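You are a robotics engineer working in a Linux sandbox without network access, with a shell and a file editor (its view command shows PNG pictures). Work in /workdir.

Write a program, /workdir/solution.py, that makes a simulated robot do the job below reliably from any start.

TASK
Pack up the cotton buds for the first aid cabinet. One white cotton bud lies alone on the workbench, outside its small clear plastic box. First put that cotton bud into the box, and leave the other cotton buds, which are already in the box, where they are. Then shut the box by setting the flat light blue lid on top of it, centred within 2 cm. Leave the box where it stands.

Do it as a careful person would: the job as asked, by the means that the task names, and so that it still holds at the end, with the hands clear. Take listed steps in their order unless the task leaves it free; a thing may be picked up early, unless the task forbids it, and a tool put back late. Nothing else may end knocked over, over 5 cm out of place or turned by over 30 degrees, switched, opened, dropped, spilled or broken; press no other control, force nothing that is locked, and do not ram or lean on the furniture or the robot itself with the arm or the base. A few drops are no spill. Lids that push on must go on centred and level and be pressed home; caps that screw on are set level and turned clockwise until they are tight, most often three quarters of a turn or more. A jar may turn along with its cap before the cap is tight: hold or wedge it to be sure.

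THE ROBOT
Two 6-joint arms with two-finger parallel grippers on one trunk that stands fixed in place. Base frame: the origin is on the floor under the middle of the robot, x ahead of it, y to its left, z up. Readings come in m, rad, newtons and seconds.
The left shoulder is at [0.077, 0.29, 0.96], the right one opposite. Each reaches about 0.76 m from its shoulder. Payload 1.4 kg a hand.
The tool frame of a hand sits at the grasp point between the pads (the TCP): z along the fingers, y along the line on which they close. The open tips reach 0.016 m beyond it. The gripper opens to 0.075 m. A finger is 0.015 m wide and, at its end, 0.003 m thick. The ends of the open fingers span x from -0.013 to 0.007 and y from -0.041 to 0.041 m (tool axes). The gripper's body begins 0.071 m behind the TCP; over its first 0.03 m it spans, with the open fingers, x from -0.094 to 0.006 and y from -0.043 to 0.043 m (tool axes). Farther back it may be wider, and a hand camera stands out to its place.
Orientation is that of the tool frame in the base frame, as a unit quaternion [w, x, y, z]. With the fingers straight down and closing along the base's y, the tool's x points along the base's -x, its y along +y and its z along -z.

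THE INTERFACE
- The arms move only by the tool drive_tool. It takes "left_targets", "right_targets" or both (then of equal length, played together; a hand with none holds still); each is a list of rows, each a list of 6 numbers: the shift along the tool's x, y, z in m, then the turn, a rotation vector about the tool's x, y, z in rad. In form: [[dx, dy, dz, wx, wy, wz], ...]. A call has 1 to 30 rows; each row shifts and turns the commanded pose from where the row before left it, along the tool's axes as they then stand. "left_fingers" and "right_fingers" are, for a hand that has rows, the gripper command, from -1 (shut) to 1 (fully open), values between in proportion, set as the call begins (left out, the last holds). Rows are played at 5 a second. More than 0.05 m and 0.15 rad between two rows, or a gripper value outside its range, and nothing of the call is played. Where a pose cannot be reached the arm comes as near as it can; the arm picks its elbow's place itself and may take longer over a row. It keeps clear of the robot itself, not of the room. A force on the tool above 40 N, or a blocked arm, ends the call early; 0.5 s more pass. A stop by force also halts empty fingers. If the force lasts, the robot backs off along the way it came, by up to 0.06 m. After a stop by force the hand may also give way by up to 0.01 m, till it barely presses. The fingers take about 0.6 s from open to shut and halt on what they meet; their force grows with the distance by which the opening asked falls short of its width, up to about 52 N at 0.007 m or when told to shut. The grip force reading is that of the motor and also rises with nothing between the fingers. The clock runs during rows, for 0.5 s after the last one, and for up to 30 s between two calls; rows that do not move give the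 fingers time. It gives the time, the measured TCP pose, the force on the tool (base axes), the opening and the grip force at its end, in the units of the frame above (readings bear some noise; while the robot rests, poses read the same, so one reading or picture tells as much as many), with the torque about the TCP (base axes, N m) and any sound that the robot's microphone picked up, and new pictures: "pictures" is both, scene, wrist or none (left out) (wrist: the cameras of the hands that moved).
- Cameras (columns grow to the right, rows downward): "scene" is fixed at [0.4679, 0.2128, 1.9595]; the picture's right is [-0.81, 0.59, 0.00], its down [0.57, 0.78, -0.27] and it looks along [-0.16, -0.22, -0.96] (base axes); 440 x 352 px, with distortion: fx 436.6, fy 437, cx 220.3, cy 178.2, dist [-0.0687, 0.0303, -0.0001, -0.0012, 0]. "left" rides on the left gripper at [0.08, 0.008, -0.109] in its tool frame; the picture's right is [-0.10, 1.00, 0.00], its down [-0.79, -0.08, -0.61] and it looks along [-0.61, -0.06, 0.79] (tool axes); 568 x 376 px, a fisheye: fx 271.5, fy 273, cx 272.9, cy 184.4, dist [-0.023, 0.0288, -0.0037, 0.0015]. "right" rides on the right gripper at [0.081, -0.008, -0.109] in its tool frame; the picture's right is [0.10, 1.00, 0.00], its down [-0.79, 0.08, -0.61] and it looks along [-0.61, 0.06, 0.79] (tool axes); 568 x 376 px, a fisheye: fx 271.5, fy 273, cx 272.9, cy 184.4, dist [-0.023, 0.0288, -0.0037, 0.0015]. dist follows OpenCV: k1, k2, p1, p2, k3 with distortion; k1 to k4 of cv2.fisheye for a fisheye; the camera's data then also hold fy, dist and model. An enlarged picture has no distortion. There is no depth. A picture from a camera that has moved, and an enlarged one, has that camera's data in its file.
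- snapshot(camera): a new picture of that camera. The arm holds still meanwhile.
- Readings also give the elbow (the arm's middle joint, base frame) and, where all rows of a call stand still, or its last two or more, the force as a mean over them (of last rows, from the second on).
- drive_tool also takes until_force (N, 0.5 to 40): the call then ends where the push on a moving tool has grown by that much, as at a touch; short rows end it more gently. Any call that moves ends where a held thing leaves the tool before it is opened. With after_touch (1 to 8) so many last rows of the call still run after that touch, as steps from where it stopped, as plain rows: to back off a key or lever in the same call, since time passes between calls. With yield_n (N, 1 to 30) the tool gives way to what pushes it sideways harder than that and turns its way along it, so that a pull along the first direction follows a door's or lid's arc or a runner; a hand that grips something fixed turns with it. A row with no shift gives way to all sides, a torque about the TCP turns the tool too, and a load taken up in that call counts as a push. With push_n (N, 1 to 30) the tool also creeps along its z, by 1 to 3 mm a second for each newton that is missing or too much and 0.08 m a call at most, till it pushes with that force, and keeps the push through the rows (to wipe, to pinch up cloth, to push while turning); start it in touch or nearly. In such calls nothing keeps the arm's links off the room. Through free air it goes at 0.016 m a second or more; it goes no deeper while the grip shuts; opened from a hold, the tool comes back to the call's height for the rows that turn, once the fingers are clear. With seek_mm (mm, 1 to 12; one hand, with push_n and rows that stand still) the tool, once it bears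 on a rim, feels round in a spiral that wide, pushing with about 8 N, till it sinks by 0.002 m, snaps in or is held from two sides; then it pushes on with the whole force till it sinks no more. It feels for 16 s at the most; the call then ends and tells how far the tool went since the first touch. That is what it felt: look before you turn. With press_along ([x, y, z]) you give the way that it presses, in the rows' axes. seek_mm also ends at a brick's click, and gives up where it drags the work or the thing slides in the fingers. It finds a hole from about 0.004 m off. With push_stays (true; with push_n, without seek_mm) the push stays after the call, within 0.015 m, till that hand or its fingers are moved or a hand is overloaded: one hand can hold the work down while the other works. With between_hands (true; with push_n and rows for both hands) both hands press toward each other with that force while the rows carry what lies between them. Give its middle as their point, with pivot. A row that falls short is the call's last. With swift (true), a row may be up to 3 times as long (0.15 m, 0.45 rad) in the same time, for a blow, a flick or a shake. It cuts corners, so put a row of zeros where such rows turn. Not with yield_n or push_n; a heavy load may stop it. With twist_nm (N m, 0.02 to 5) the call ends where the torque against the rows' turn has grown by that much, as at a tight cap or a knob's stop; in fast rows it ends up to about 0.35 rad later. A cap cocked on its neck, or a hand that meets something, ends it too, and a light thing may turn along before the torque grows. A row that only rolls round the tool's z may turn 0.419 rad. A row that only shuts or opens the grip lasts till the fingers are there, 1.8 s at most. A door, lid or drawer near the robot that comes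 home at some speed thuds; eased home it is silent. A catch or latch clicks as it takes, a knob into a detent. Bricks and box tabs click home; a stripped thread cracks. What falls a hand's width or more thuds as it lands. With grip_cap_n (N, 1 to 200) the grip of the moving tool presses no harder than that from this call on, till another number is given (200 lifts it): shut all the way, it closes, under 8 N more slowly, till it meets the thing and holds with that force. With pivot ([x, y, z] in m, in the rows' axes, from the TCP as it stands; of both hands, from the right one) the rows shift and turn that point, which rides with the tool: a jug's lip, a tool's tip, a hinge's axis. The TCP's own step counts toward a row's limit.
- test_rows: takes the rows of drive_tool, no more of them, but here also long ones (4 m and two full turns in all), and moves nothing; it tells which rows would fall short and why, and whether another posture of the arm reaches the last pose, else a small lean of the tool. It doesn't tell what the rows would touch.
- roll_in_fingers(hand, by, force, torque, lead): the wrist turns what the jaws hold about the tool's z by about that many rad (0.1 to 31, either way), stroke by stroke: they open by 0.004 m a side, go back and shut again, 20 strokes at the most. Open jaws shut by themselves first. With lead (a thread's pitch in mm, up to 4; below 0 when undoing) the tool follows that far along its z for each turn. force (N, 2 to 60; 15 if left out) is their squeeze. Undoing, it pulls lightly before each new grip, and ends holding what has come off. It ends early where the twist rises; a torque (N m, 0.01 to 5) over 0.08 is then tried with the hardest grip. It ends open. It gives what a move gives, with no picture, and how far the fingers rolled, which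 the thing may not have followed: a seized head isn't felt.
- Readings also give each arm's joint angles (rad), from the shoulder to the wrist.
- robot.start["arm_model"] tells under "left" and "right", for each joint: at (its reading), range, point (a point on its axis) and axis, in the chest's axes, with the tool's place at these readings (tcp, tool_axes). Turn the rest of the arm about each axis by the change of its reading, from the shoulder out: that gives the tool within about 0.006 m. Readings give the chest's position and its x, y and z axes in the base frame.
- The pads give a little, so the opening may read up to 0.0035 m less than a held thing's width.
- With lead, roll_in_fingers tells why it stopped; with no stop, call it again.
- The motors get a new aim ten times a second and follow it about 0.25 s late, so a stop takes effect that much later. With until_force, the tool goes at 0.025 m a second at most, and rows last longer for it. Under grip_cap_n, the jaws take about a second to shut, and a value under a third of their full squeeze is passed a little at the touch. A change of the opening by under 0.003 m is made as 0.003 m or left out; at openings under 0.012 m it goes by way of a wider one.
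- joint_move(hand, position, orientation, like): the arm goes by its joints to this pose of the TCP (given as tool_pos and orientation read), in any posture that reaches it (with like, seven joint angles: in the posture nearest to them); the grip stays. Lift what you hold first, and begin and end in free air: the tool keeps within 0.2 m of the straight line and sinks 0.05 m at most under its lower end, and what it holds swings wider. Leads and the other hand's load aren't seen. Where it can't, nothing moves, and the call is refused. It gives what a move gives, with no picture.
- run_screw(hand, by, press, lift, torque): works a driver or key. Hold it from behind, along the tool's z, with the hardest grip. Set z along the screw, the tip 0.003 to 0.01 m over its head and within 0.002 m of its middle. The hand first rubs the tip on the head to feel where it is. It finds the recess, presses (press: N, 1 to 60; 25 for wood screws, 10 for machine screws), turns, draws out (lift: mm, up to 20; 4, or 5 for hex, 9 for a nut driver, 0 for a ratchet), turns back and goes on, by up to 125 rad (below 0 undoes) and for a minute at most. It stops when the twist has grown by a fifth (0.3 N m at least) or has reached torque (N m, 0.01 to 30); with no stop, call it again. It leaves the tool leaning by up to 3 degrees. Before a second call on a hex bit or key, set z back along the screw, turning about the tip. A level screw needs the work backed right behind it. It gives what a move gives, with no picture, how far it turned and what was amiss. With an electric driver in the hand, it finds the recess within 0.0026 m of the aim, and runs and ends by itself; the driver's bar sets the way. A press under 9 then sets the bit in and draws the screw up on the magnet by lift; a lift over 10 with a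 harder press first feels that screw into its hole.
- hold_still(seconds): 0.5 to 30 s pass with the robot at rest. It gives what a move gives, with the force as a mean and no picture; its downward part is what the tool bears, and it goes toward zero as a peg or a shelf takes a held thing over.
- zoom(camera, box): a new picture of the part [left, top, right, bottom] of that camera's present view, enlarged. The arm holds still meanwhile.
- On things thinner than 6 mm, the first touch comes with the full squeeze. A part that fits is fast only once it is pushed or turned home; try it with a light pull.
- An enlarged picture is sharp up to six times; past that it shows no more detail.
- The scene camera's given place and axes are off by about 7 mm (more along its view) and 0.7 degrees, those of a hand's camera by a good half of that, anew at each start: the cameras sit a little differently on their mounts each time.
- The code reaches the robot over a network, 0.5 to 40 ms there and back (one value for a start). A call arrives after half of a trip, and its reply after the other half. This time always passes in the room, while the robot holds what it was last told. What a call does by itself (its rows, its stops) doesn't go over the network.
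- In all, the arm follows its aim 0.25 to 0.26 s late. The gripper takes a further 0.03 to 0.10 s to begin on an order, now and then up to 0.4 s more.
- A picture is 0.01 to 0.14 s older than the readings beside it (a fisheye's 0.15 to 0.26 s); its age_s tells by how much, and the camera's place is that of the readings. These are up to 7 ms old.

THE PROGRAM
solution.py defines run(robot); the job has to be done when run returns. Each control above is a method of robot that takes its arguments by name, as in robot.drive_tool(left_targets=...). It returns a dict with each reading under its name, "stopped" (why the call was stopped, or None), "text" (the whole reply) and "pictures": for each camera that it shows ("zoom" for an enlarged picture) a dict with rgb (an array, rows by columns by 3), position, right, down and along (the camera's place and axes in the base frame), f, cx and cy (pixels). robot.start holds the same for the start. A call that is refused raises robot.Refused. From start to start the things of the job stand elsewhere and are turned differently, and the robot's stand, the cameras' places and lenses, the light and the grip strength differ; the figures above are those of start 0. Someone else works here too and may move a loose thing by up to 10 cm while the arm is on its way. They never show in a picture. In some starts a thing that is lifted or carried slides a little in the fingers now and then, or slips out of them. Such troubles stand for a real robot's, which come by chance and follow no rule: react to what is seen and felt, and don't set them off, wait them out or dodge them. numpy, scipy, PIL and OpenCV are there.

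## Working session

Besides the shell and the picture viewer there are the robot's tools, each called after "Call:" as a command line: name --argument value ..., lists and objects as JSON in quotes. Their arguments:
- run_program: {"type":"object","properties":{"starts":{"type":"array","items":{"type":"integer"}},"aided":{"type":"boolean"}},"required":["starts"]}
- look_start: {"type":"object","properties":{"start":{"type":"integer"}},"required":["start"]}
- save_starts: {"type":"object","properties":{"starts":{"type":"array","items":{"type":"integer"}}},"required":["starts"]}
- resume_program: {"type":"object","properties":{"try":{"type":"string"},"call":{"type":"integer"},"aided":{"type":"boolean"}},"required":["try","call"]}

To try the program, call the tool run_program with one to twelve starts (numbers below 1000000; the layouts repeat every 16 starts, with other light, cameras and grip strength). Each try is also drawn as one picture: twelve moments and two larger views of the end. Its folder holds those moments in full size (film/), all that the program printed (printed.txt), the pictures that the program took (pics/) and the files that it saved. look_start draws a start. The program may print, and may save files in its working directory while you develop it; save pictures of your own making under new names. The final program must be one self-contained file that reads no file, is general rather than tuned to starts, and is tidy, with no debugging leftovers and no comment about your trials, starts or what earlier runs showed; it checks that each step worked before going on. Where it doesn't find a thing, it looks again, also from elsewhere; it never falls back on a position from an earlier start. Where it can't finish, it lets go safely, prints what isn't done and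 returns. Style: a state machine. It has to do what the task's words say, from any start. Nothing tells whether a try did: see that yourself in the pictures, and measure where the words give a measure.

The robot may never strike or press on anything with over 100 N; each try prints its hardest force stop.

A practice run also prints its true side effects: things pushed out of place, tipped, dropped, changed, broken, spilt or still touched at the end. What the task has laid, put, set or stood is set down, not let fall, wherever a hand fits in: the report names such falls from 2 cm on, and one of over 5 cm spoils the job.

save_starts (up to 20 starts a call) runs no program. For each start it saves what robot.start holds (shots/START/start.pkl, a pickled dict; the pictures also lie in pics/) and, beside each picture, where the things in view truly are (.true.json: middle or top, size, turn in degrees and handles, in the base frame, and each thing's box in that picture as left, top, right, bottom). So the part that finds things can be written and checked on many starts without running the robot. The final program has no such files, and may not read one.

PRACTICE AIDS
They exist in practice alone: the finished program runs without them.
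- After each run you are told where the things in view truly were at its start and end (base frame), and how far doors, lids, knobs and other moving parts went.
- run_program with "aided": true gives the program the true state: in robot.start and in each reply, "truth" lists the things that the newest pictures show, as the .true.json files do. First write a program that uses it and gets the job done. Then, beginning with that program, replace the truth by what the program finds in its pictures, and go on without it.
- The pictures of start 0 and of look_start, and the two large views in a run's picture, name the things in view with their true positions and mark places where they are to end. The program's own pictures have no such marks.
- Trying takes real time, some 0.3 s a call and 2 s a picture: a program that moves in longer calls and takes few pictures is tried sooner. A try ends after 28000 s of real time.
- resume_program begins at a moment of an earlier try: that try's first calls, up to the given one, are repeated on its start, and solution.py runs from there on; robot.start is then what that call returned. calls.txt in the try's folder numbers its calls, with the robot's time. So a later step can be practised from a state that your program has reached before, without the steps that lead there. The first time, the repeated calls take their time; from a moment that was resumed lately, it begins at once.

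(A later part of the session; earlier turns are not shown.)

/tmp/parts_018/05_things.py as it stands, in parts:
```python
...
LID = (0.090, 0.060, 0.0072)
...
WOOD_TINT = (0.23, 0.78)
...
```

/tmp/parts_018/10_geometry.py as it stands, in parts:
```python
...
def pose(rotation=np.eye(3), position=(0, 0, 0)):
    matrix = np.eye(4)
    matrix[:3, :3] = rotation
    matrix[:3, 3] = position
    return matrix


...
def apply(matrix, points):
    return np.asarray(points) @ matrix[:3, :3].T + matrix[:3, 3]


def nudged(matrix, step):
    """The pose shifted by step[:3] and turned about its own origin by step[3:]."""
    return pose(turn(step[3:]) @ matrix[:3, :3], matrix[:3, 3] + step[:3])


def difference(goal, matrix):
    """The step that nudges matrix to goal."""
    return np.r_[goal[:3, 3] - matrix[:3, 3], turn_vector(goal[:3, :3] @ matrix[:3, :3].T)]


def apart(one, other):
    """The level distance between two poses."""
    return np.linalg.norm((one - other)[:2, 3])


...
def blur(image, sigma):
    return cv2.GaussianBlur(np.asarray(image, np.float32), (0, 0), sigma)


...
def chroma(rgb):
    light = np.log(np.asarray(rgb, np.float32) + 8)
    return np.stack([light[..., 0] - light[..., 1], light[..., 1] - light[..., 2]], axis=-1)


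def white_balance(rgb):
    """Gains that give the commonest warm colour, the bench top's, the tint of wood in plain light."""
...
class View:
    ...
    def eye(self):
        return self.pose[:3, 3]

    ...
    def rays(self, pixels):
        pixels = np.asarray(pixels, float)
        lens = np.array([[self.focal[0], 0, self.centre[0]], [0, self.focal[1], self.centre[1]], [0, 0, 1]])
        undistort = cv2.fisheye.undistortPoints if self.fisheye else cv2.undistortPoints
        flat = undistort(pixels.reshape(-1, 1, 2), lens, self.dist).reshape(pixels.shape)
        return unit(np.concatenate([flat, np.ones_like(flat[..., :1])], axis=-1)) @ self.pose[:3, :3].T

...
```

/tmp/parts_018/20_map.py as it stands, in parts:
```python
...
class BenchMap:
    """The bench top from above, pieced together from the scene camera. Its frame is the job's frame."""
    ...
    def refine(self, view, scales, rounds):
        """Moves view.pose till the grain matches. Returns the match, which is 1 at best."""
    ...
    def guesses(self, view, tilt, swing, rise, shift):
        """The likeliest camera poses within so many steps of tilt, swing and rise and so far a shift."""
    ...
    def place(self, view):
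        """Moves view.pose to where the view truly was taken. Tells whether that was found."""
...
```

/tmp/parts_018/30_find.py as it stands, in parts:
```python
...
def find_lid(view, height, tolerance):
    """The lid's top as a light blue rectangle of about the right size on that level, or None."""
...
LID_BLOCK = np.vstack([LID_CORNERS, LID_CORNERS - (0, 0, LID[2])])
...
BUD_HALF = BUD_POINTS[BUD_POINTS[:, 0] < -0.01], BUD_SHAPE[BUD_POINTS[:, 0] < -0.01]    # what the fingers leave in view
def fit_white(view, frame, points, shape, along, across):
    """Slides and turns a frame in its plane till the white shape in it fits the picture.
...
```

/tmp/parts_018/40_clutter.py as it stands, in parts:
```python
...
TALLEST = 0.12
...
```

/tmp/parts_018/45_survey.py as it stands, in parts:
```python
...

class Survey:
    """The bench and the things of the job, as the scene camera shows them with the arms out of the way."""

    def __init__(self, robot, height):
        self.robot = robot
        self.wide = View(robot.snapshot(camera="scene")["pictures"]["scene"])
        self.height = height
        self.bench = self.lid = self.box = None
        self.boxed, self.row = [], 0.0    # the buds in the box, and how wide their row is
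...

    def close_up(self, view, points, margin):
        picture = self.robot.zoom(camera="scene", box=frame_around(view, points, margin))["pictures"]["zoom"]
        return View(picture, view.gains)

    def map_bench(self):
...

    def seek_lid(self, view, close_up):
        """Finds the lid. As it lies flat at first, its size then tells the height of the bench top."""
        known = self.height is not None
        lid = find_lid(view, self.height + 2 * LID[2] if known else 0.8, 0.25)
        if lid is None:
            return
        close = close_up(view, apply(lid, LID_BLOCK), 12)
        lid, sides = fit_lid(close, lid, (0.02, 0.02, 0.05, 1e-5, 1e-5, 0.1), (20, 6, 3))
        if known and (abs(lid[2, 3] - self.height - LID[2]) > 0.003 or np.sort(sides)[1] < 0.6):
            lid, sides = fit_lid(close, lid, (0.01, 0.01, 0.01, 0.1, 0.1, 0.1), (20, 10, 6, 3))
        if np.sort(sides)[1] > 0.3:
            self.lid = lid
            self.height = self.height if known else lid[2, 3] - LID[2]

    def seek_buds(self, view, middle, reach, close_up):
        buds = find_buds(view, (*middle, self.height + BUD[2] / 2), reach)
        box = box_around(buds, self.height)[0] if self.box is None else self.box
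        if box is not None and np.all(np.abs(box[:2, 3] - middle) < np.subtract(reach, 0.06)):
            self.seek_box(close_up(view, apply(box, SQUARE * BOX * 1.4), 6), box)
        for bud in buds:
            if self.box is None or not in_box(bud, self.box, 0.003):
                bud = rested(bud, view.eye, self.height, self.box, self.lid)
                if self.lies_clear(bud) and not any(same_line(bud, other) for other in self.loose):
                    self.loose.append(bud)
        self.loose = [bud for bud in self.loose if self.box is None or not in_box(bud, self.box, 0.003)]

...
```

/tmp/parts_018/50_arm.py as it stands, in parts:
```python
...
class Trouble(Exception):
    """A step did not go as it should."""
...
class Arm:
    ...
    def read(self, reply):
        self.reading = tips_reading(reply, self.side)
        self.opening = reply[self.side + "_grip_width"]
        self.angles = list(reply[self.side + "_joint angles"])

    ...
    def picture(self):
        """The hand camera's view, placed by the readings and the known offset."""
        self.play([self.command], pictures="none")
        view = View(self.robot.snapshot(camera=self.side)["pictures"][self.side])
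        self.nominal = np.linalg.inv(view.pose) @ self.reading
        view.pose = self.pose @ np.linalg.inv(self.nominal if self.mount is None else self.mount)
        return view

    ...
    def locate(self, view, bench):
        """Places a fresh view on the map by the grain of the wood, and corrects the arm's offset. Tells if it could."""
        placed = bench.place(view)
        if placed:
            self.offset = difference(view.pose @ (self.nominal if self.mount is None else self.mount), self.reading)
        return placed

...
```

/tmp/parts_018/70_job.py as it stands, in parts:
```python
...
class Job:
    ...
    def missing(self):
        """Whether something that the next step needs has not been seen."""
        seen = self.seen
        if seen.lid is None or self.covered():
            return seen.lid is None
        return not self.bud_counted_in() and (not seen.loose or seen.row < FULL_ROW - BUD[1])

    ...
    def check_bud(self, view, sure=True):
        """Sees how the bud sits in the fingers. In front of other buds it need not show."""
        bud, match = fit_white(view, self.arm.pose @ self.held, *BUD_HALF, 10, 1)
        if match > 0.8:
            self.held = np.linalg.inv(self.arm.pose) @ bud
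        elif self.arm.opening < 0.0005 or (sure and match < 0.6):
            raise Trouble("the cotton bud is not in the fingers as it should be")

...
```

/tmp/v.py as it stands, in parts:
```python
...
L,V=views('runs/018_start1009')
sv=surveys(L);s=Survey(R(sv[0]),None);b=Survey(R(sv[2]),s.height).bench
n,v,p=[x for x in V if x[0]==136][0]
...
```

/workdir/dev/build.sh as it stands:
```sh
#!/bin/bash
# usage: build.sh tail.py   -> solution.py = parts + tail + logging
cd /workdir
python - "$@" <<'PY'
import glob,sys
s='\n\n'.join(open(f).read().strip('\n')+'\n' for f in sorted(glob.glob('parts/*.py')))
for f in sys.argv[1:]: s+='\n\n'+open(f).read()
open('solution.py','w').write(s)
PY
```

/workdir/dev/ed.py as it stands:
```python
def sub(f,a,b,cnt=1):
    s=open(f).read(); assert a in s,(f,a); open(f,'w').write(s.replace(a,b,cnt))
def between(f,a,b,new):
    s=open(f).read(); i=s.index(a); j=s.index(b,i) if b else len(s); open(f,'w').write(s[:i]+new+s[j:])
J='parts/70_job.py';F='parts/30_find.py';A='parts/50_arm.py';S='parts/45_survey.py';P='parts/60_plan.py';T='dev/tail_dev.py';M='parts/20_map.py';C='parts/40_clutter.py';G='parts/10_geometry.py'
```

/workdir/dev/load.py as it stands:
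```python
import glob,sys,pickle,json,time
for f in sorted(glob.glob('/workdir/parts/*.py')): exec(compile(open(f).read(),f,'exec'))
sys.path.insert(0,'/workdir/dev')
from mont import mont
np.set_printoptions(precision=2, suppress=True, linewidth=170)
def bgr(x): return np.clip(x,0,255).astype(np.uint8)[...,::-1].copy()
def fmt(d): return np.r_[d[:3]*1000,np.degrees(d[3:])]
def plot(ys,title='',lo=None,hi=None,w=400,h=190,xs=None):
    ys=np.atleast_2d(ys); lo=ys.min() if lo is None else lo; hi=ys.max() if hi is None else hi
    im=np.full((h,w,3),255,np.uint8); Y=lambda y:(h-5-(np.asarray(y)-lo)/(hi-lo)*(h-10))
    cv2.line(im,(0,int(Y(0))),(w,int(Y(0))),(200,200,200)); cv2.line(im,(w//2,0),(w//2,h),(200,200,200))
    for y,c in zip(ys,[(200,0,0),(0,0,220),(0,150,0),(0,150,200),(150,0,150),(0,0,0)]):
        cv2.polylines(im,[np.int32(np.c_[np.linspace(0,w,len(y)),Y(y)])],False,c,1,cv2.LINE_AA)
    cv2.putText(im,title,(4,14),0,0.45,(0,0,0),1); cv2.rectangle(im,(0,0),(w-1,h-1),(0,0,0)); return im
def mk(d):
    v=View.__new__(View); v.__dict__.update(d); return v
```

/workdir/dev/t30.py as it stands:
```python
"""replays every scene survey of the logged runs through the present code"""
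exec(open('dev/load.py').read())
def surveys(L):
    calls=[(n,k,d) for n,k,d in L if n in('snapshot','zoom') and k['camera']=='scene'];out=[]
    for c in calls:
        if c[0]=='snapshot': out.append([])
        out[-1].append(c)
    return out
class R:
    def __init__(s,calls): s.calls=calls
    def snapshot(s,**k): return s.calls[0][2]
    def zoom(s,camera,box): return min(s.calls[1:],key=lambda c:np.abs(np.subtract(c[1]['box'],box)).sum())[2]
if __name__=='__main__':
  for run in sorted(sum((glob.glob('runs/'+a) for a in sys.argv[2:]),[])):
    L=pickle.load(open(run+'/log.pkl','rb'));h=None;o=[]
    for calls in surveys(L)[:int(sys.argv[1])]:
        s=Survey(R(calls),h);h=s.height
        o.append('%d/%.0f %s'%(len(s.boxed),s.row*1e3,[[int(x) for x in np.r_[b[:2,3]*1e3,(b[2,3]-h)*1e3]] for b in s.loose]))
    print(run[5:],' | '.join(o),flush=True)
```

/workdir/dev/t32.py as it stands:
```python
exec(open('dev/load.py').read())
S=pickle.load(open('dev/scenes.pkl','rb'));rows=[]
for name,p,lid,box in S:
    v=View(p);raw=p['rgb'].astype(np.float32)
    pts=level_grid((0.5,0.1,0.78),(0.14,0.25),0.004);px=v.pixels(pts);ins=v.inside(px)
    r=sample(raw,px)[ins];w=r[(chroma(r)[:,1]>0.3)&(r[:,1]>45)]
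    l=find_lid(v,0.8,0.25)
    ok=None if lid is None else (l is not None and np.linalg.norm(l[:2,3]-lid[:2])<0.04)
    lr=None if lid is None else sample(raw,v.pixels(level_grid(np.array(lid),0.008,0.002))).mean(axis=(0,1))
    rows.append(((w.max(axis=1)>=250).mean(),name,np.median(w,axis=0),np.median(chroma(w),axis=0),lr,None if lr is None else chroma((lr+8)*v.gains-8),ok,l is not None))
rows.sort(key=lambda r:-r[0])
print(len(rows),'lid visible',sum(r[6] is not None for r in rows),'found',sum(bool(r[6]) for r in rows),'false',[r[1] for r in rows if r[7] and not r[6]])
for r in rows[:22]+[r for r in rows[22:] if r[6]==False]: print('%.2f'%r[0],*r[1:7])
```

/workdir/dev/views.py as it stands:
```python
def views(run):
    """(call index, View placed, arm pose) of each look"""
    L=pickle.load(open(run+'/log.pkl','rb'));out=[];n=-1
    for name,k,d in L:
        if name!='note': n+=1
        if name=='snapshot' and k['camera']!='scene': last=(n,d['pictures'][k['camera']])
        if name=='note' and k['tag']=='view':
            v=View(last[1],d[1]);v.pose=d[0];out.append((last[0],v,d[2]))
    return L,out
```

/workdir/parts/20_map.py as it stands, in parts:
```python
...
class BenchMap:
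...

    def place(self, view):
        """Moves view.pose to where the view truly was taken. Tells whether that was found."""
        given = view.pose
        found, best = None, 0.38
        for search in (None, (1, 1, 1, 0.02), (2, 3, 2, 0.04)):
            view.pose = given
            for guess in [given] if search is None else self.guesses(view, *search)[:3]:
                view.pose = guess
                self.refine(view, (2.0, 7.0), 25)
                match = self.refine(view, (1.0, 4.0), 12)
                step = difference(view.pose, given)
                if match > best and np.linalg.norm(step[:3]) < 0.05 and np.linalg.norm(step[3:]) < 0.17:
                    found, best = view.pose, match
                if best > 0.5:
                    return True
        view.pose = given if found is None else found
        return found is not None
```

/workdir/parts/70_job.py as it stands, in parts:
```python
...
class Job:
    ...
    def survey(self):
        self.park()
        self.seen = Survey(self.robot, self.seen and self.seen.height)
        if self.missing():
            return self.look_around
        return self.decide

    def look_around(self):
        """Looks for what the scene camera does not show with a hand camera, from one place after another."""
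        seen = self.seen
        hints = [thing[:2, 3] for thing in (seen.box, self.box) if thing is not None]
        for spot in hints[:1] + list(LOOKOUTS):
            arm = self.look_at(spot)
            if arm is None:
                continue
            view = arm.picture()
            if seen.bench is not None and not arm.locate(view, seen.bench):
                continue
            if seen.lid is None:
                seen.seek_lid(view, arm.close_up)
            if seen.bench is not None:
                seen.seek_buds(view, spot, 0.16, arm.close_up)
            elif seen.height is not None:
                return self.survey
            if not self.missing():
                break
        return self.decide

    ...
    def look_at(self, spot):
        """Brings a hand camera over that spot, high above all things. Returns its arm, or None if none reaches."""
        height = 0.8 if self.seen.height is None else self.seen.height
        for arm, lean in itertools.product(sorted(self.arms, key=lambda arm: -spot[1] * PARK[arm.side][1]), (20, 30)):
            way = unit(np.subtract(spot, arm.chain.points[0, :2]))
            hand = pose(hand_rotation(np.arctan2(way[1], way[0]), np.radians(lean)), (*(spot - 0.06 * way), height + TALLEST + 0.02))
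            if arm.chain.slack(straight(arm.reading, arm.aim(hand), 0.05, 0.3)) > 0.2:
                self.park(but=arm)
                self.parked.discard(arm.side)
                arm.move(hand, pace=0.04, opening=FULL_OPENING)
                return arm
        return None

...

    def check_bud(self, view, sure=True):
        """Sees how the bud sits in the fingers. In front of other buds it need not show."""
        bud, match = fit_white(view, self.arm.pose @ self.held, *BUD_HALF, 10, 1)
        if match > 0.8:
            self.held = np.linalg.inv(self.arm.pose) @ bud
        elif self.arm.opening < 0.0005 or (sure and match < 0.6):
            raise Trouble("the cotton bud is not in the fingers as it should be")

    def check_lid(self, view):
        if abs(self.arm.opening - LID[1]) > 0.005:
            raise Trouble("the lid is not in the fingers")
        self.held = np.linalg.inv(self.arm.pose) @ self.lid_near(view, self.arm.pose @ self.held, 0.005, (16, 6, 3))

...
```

```bash
cd /workdir; python - <<'EOF'
exec(open('dev/ed.py').read())
between(G,'def white_balance(rgb):','    @property','''def white_balance(colours):
    """Gains that give the commonest warm colour, the bench top's, the tint of wood in plain light."""
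    tint = chroma(colours)
    warm = (tint[:, 1] > 0.4) & (tint[:, 0] > 0) & (colours[:, 1] > 45)
    if warm.sum() < 50:
        return np.ones(3, np.float32)
    cast = np.median(tint[warm], axis=0) - WOOD_TINT
    return np.exp([-cast[0], 0, cast[1]]).astype(np.float32)


class View:
    """A picture with its lens and the pose of its camera. Its colours are balanced by what lies below the camera."""

    def __init__(self, picture, gains=None):
        rgb = np.asarray(picture["rgb"], np.float32)
        self.size = np.array(rgb.shape[1::-1])
        axes = np.stack([picture["right"], picture["down"], picture["along"]], axis=1)
        self.pose = pose(Rotation.from_matrix(axes).as_matrix(), picture["position"])
        self.focal = np.array([picture["f"], picture.get("fy", picture["f"])])
        self.centre = np.array([picture["cx"], picture["cy"]]) - 0.5
        self.fisheye = picture.get("model") == "fisheye"
        self.dist = np.array(picture.get("dist", np.zeros(5)), float)
        if gains is None:
            grid = np.stack(np.meshgrid(*(np.arange(0, length, 3) for length in self.size)), axis=-1)
            gains = white_balance(blur(rgb, 1.0)[::3, ::3][self.rays(grid)[..., 2] < -0.57])
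        self.gains, self.rgb = gains, (rgb + 8) * gains - 8

''')
EOF
cat > dev/t34.py <<'EOF'
"""places logged hand views with the logged gains and with the present white balance"""
exec(open('dev/load.py').read());exec(open('dev/t30.py').read().split("if __name__")[0].split('\n',2)[2])
M=[0];f=BenchMap.refine
def g(self,view,sc,r):
    m=f(self,view,sc,r)
    if sc[0]==1: M[0]=max(M[0],m)
    return m
BenchMap.refine=g
rng=np.random.default_rng(0);out=[]
for run in sorted(sum((glob.glob('runs/'+a) for a in sys.argv[2:]),[])):
    if '1011' in run: continue
    L=pickle.load(open(run+'/log.pkl','rb'));sv=surveys(L);n=-1;k_=-1;cache={};h=Survey(R(sv[0]),None).height;items=[]
    for name,k,d in L:
        if name!='note': n+=1
        if name=='snapshot':
            if k['camera']=='scene': k_+=1
            else: last=(n,d['pictures'][k['camera']])
        if name=='note' and k['tag']=='view':
            new=View(last[1]);items.append((np.abs(np.log(new.gains/d[1])).max(),last[0],k_,View(last[1],d[1]),new,d[0]))
    items.sort(key=lambda x:-x[0])
    for dg,n,k_,old,new,p in items[:3]+items[6::9][:2]:
        if k_ not in cache: cache[k_]=Survey(R(sv[k_]),h).bench
        start=nudged(p,rng.normal(size=6)*np.r_[[0.003]*3,[0.014]*3]);r=[]
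        for v in(old,new):
            v.pose=start;M[0]=0;ok=cache[k_].place(v);tip=v.pose@np.linalg.inv(p)
            spot=p[:3,3]+0.14*p[:3,2];r+=[M[0],np.linalg.norm(apply(tip,spot)-spot)*1e3]
        out.append((run[5:],n,dg,*r))
pickle.dump(out,open(sys.argv[1],'wb'))
EOF
(python dev/t34.py /tmp/a.pkl '018_*' '016_*' & python dev/t34.py /tmp/b.pkl '017_*' '015_start10*'; wait); python - <<'EOF'
import pickle,numpy as np
o=pickle.load(open('/tmp/a.pkl','rb'))+pickle.load(open('/tmp/b.pkl','rb'));a=np.array([x[2:] for x in o]);np.set_printoptions(precision=2,suppress=True)
print(len(o));print(np.percentile(a,[0,2,10,50,90,98,100],axis=0))
for x in o:
    if abs(x[3]-x[5])>0.06 or x[6]>1.2: print(x[:2],np.array(x[2:]))
EOF
```

```text
117
[[ 0.02  0.25  0.    0.5   0.  ]
 [ 0.02  0.51  0.    0.51  0.01]
 [ 0.06  0.6   0.    0.66  0.03]
 [ 0.18  0.72  0.01  0.76  0.17]
 [ 0.28  0.78  0.08  0.81  0.94]
 [ 0.32  0.8   2.56  0.83  8.91]
 [ 0.33  0.82  9.59  0.83 13.59]]
('016_start0', 142) [0.22 0.74 0.01 0.81 0.13]
('016_start0', 123) [0.2  0.75 0.   0.81 0.14]
('016_start0', 126) [0.2  0.68 0.   0.79 0.09]
('016_start0', 129) [0.17 0.51 9.06 0.77 0.03]
('016_start12', 139) [0.33 0.55 0.01 0.75 0.86]
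('016_start12', 124) [0.32 0.55 0.3  0.81 1.31]
('016_start12', 130) [0.32 0.51 0.05 0.77 0.65]
('016_start12', 116) [0.2  0.75 0.02 0.82 0.47]
('016_start13', 141) [0.27 0.71 0.   0.81 0.29]
('016_start13', 138) [0.25 0.66 0.   0.81 0.24]
('016_start13', 132) [0.25 0.78 0.   0.53 7.71]
('016_start13', 250) [0.18 0.68 0.01 0.74 0.29]
('016_start13', 225) [0.14 0.71 0.   0.83 0.61]
('016_start14', 149) [0.32 0.63 0.02 0.77 0.84]
('016_start14', 152) [0.32 0.59 0.01 0.75 0.19]
('016_start14', 158) [0.31 0.56 0.01 0.51 4.11]
('016_start14', 146) [0.24 0.57 2.94 0.74 0.14]
('016_start6', 88) [0.23 0.67 0.   0.78 0.25]
('016_start6', 85) [0.23 0.68 0.01 0.76 0.2 ]
('016_start6', 94) [0.21 0.65 0.02 0.57 9.7 ]
('018_start1008', 87) [0.26 0.67 0.02 0.76 0.11]
('018_start1009', 182) [0.31 0.54 0.01 0.75 0.73]
('018_start1009', 189) [0.3  0.56 0.01 0.75 0.42]
('018_start1009', 178) [0.3  0.25 9.59 0.77 1.06]
('018_start1009', 136) [0.23 0.36 1.74 0.8  2.82]
('018_start1010', 89) [0.23 0.67 0.   0.74 0.16]
('018_start1010', 104) [0.23 0.67 0.03 0.77 0.25]
('018_start1010', 97) [0.22 0.67 0.   0.77 0.05]
('018_start1013', 97) [0.28 0.6  0.03 0.74 0.25]
('018_start1013', 110) [0.27 0.65 0.03 0.74 0.17]
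('018_start1013', 93) [0.27 0.68 0.03 0.74 0.04]
('018_start1014', 98) [0.26 0.68 0.   0.78 0.12]
('018_start1014', 80) [0.25 0.62 0.71 0.76 0.41]
('018_start1014', 84) [0.25 0.66 0.   0.76 0.21]
('018_start1015', 116) [ 0.15  0.75  0.    0.5  13.59]
('015_start108', 17) [0.2  0.75 0.03 0.77 1.55]
('017_start0', 159) [0.25 0.62 0.02 0.79 0.43]
('017_start0', 156) [0.25 0.6  0.   0.78 0.11]
('017_start12', 144) [0.24 0.68 0.   0.8  0.36]
('017_start12', 197) [0.23 0.72 0.01 0.8  0.26]
('017_start12', 201) [0.23 0.74 0.   0.57 5.88]
('017_start12', 141) [0.21 0.7  0.   0.78 0.16]
('017_start13', 123) [0.26 0.8  0.08 0.53 8.3 ]
('017_start13', 47) [0.14 0.73 0.01 0.81 0.21]
('017_start13', 54) [0.1  0.73 0.   0.81 0.12]
('017_start14', 179) [0.19 0.74 0.   0.5  9.2 ]
```

```bash
cd /workdir; python - <<'EOF'
exec(open('dev/ed.py').read())
between(M,'    def place(self, view):',None,'''    def place(self, view):
        """Moves view.pose to where the view truly was taken. Tells whether that was found.

        A place farther along the grain matches fairly too, so a fair match has to hold against wider searches."""
        given = view.pose
        found, best = None, 0.42
        for search, enough in ((None, 0.69), ((1, 1, 1, 0.02), 0.62), ((2, 3, 2, 0.04), 0.0)):
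            view.pose = given
            for guess in [given] if search is None else self.guesses(view, *search)[:4]:
                view.pose = guess
                self.refine(view, (2.0, 7.0), 25)
                match = self.refine(view, (1.0, 4.0), 12)
                step = difference(view.pose, given)
                if match > best and np.linalg.norm(step[:3]) < 0.05 and np.linalg.norm(step[3:]) < 0.17:
                    found, best = view.pose, match
                if best > 0.69:
                    break
            if best > enough:
                break
        view.pose = given if found is None else found
        return found is not None
''')
s=open('dev/t34.py').read()
s=s.replace("items[:3]+items[6::9][:2]","items[:6]+items[7::4][:5]").replace("for v in(old,new):","for v in(new,):").replace("v.pose=start;M[0]=0;","v.pose=start;M[0]=0;t0=time.process_time();").replace("*1e3]","*1e3,time.process_time()-t0]")
open('dev/t35.py','w').write(s)
EOF
(python dev/t35.py /tmp/a.pkl '018_*' '016_*' & python dev/t35.py /tmp/b.pkl '017_*' '015_start10*'; wait); cat > dev/t35s.py <<'EOF'
import pickle,numpy as np
o=pickle.load(open('/tmp/a.pkl','rb'))+pickle.load(open('/tmp/b.pkl','rb'));a=np.array([x[2:] for x in o]);np.set_printoptions(precision=2,suppress=True)
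print(len(o));print(np.percentile(a,[0,2,10,50,90,98,100],axis=0))
for x in o:
    if x[3]<0.6 or x[4]>1.2: print(x[:2],np.array(x[2:]))
EOF
python dev/t35s.py
```

```text
230
[[0.   0.55 0.   0.32]
 [0.02 0.64 0.   0.36]
 [0.04 0.68 0.02 0.44]
 [0.17 0.76 0.12 0.79]
 [0.26 0.81 0.5  2.85]
 [0.32 0.83 1.09 4.01]
 [0.33 0.85 1.62 7.86]]
('016_start12', 124) [0.32 0.81 1.31 1.36]
('016_start12', 119) [0.3  0.81 1.23 0.44]
('018_start1012', 69) [0.11 0.55 0.1  7.86]
('018_start1012', 20) [0.02 0.57 0.01 7.13]
('015_start108', 17) [0.2  0.77 1.55 0.62]
('017_start15', 537) [0.16 0.74 1.62 2.81]
```

```bash
cd /workdir; python - <<'EOF'
exec(open('dev/ed.py').read())
between(S,'class Survey:','    def close_up','''ROUGH_HEIGHT = 0.79    # of a workbench, till it has been measured


class Survey:
    """The bench and the things of the job, as the scene camera shows them with the arms out of the way."""

    def __init__(self, robot, before):
        self.robot = robot
        self.wide = View(robot.snapshot(camera="scene")["pictures"]["scene"])
        self.gauged = before is not None and before.gauged
        self.height = before.height if self.gauged else ROUGH_HEIGHT
        self.bench = self.lid = self.box = None
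        self.boxed, self.row = [], 0.0    # the buds in the box, and how wide their row is
        self.loose = []                   # the other buds, the plainest first
        self.seek_lid(self.wide)
        self.map_bench()

''')
between(S,'    def seek_lid','    def seek_buds','''    def seek_lid(self, view):
        """Finds the lid. As it lies flat at first, its size then tells the height of the bench top."""
        lid = find_lid(view, self.height + 2 * LID[2], 0.25)
        if lid is None:
            return
        close, reach = (self.close_up(view, apply(lid, LID_BLOCK), 12), 20) if view is self.wide else (view, 10)
        lid, sides = fit_lid(close, lid, (0.02, 0.02, 0.05, 1e-5, 1e-5, 0.1), (reach, 6, 3))
        if self.gauged and (abs(lid[2, 3] - self.height - LID[2]) > 0.003 or np.sort(sides)[1] < 0.6):
            lid, sides = fit_lid(close, lid, (0.01, 0.01, 0.01, 0.1, 0.1, 0.1), (reach, reach // 2, 6, 3))
        if np.sort(sides)[1] < (0.3 if self.gauged else 0.6):
            return
        self.lid = lid
        if not self.gauged:
            scale = (view.eye[2] - lid[2, 3] + LID[2]) / (view.eye[2] - self.height)
            self.gauged, self.height = True, self.wide.eye[2] - scale * (self.wide.eye[2] - self.height)

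''')
sub(J,"Survey(self.robot, self.seen and self.seen.height)","Survey(self.robot, self.seen)")
between(J,"            if seen.bench is not None and not arm.locate","            if not self.missing():\n                break",'''            if not arm.locate(view, seen.bench):
                continue
            if seen.lid is None:
                seen.seek_lid(view)
            if seen.height != seen.bench.height:
                return self.survey
            seen.seek_buds(view, spot, 0.16, arm.close_up)
''')
sub(J,'''        height = 0.8 if self.seen.height is None else self.seen.height
''','''        height = self.seen.height + TALLEST + 0.02
''')
sub(J,"(*(spot - 0.06 * way), height + TALLEST + 0.02))","(*(spot - 0.06 * way), height))")
between(J,"    def check_bud(self","    def check_lid",'''    def check_bud(self, view, sure=True):
        """Sees how the bud sits in the fingers. In front of other buds it shows poorly."""
        expected = self.arm.pose @ self.held
        bud, match = fit_white(view, expected, *BUD_HALF, 10, 1)
        if self.arm.opening < 0.0008:
            raise Trouble("the cotton bud is not in the fingers")
        if match > 0.8:
            self.held = np.linalg.inv(self.arm.pose) @ bud
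        elif sure and (match < 0.45 or apart(bud, expected) > 0.004):
            raise Trouble("the cotton bud has shifted in the fingers")

''')
sub('dev/t30.py',"L=pickle.load(open(run+'/log.pkl','rb'));h=None;o=[]","L=pickle.load(open(run+'/log.pkl','rb'));s=None;o=[]")
sub('dev/t30.py',"s=Survey(R(calls),h);h=s.height","s=Survey(R(calls),s);h=s.height")
EOF
cat > dev/t36.py <<'EOF'
"""hand views of the lid in look_around: gauge and find"""
exec(open('dev/load.py').read());exec(open('dev/views.py').read());exec(open('dev/t30.py').read().split("if __name__")[0].split('\n',2)[2])
F=fit_lid;last=[0]
def fit_lid(*a):
    r=F(*a);last[0]=r[1];return r
SL=Survey.seek_lid
for run in sys.argv[1:]:
    L,V=views('runs/'+run);sv=[x for x in surveys(L) if len(x)>3]
    ref=Survey(R(sv[0]),None);print(run,'scene gauge',ref.gauged,'%.1f row %.1f'%(ref.height*1e3,ref.row*1e3))
    Survey.seek_lid=lambda s,v:None
    s=Survey(R(sv[0]),None);Survey.seek_lid=SL
    pics={};n=-1
    for name,k,d in L:
        if name!='note': n+=1
        if name=='snapshot' and k['camera']!='scene': pics[n]=d['pictures'][k['camera']]
    for n,v,p in V:
        if p[2,3]-ref.height<0.11: continue
        w=View(pics[n]);w.pose=v.pose;ok=s.bench.place(w);s.gauged,s.height,s.lid=False,ROUGH_HEIGHT,None;last[0]=None
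        s.seek_lid(w);print('  ',n,ok,s.gauged,'%.1f'%(s.height*1e3),last[0])
EOF
python dev/t36.py 018_start1011 018_start1013 017_start7 017_start0 015_start105
```

```text
018_start1011 scene gauge False 790.0 row 41.5
   26 True False 790.0 None
   30 True False 790.0 None
   36 True True 780.2 [1.   0.97 1.   1.  ]
   65 True False 790.0 None
   69 True False 790.0 None
   75 True True 782.4 [0.97 0.97 1.   1.  ]
   121 True False 790.0 None
   125 True False 790.0 None
   131 True True 781.9 [0.97 0.97 1.   1.  ]
   211 True False 790.0 None
   215 True False 790.0 None
   221 True True 782.1 [0.97 0.97 1.   1.  ]
   284 True False 790.0 None
   287 True True 831.5 [1. 1. 1. 1.]
   292 True True 836.5 [1.   1.   0.93 1.  ]
   296 True True 855.8 [1. 1. 1. 1.]
   328 True False 790.0 None
   332 True False 790.0 None
   338 True True 781.3 [0.97 0.97 1.   1.  ]
   392 True False 790.0 None
   395 True True 866.4 [0.07 0.7  1.   0.93]
   400 True False 790.0 [0.83 0.5  0.97 0.43]
   409 True False 790.0 [0.87 0.47 1.   0.  ]
   440 True False 790.0 None
   444 True False 790.0 None
   450 True True 780.1 [0.97 0.97 1.   1.  ]
   503 True True 795.2 [0.93 0.63 1.   0.4 ]
   506 True True 812.7 [0.63 0.73 0.4  0.77]
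   511 True False 790.0 None
018_start1013 scene gauge True 775.2 row 0.0
   16 True True 784.5 [0.7  0.97 0.97 0.97]
   71 True True 784.9 [0.83 0.97 0.97 1.  ]
017_start7 scene gauge True 790.0 row 42.3
   70 True True 799.8 [1.   0.93 0.8  0.87]
   74 True True 792.4 [1.   0.97 0.83 0.87]
   80 True True 795.4 [0.97 0.97 0.73 0.8 ]
   83 True True 791.8 [0.7  0.53 1.   1.  ]
   86 True True 792.5 [0.97 0.93 1.   1.  ]
   89 True True 789.8 [1. 1. 1. 1.]
   94 True True 803.2 [1.   0.93 0.8  0.57]
   165 True True 800.5 [0.97 0.97 0.83 0.87]
   169 True True 792.1 [1.   0.97 0.77 0.9 ]
   175 True True 796.8 [0.97 0.97 0.73 0.8 ]
   178 True True 791.9 [0.73 0.57 1.   1.  ]
   181 True True 791.7 [0.97 0.93 1.   0.97]
   184 True True 792.0 [1. 1. 1. 1.]
   189 True True 804.8 [1.   0.93 0.8  0.63]
017_start0 scene gauge True 770.3 row 42.2
   110 True True 780.8 [0.67 0.93 0.97 1.  ]
   114 True True 774.7 [1.   0.97 0.97 1.  ]
   120 True True 777.9 [0.97 0.97 0.87 0.53]
   123 True True 773.7 [0.73 0.6  1.   1.  ]
   126 True True 775.6 [0.97 0.93 1.   0.97]
   129 True True 769.9 [1. 1. 1. 1.]
   134 True True 780.6 [1.   0.93 0.97 0.97]
015_start105 scene gauge True 785.3 row 18.1
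   18 True True 788.9 [0.6  0.93 0.97 0.97]
   22 True True 792.9 [0.5  0.93 0.97 1.  ]
```

```bash
cd /workdir; sed -i 's/b=Survey(R(sv\[2\]),s.height)/b=Survey(R(sv[2]),s)/' /tmp/v.py; sed -i 's/h=Survey(R(sv\[0\]),None).height/h=Survey(R(sv[0]),None)/' dev/t35.py dev/t34.py; python dev/t32.py | head -3; (python dev/t30.py 2 '013_*' '014_*' > /tmp/a.txt &  python dev/t30.py 2 '018_*' '015_*' > /tmp/b.txt; wait); cat /tmp/a.txt /tmp/b.txt | cut -c1-100; dev/build.sh dev/tail_dev.py
```

```text
152 lid visible 152 found 151 false []
0.82 r1011 [254.16 226.45 104.  ] [0.11 0.74] [243.74 254.38 254.6 ] [0.04 0.04] False
0.09 r8 [223.19 166.54  70.63] [0.28 0.79] [191.79 199.5  198.33] [-0.09 -0.01] True
013_start0 7/42 [[406, 93, 2]] | 8/42 []
013_start4 7/42 [[427, 137, 2]] | 7/42 [[430, 49, 2]]
013_start7 7/42 [[380, 90, 2]] | 7/42 [[480, 90, 2]]
013_start8 6/42 [[420, 107, 2]] | 6/42 []
014_start1 7/42 [[359, 99, 2]] | 8/42 []
014_start10 7/42 [[394, 108, 2]] | 8/42 []
014_start11 7/42 [[417, 109, 2]] | 7/42 [[448, 42, 2]]
014_start2 7/42 [[420, 106, 2]] | 7/42 [[457, 68, 2]]
014_start3 7/42 [[407, 153, 2]] | 8/42 []
014_start5 7/42 [[404, 149, 2]] | 8/42 []
014_start6 7/42 [[416, 93, 2]] | 8/42 []
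014_start9 5/36 [[411, 120, 2]] | 6/36 []
015_start101 7/42 [[409, 152, 2]]
015_start102 7/42 [[414, 94, 2]]
015_start103 4/30 [[365, 112, 2]]
015_start104 7/42 [[419, 105, 2]]
015_start105 4/18 [[425, 106, 2]]
015_start106 0/0 [[410, 102, 2]]
015_start107 7/42 [[416, 97, 2]]
015_start108 7/42 [[425, 151, 2]]
015_start109 7/42 [[422, 112, 2]]
015_start110 7/42 [[353, 106, 2]]
015_start111 7/42 [[419, 98, 2]]
015_start112 7/42 [[429, 93, 2]]
018_start1008 7/42 [[408, 89, 2]] | 8/42 []
018_start1009 7/42 [[377, 109, 2]] | 7/42 [[377, 111, 2]]
018_start1010 7/42 [[409, 101, 2]] | 8/43 []Traceback (most recent call last):
  File "/workdir/dev/t30.py", line 17, in <module>
    s=Survey(R(calls),s);h=s.height
  File "/workdir/parts/45_survey.py", line 18, in __init__
    self.map_bench()
    ~~~~~~~~~~~~~~^^
  File "/workdir/parts/45_survey.py", line 32, in map_bench
    views.append(self.close_up(self.wide, tile, 4))
                 ~~~~~~~~~~~~~^^^^^^^^^^^^^^^^^^^^
  File "/workdir/parts/45_survey.py", line 21, in close_up
    picture = self.robot.zoom(camera="scene", box=frame_around(view, points, margin))["pictures"]["zoom"]
              ~~~~~~~~~~~~~~~^^^^^^^^^^^^^^^^^^^^^^^^^^^^^^^^^^^^^^^^^^^^^^^^^^^^^^^^
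  File "/workdir/dev/t30.py", line 12, in zoom
    def zoom(s,camera,box): return min(s.calls[1:],key=lambda c:np.abs(np.subtract(c[1]['box'],box)).sum())[2]
                                   ~~~^^^^^^^^^^^^^^^^^^^^^^^^^^^^^^^^^^^^^^^^^^^^^^^^^^^^^^^^^^^^^^^^^^^^^
ValueError: min() iterable argument is empty
```

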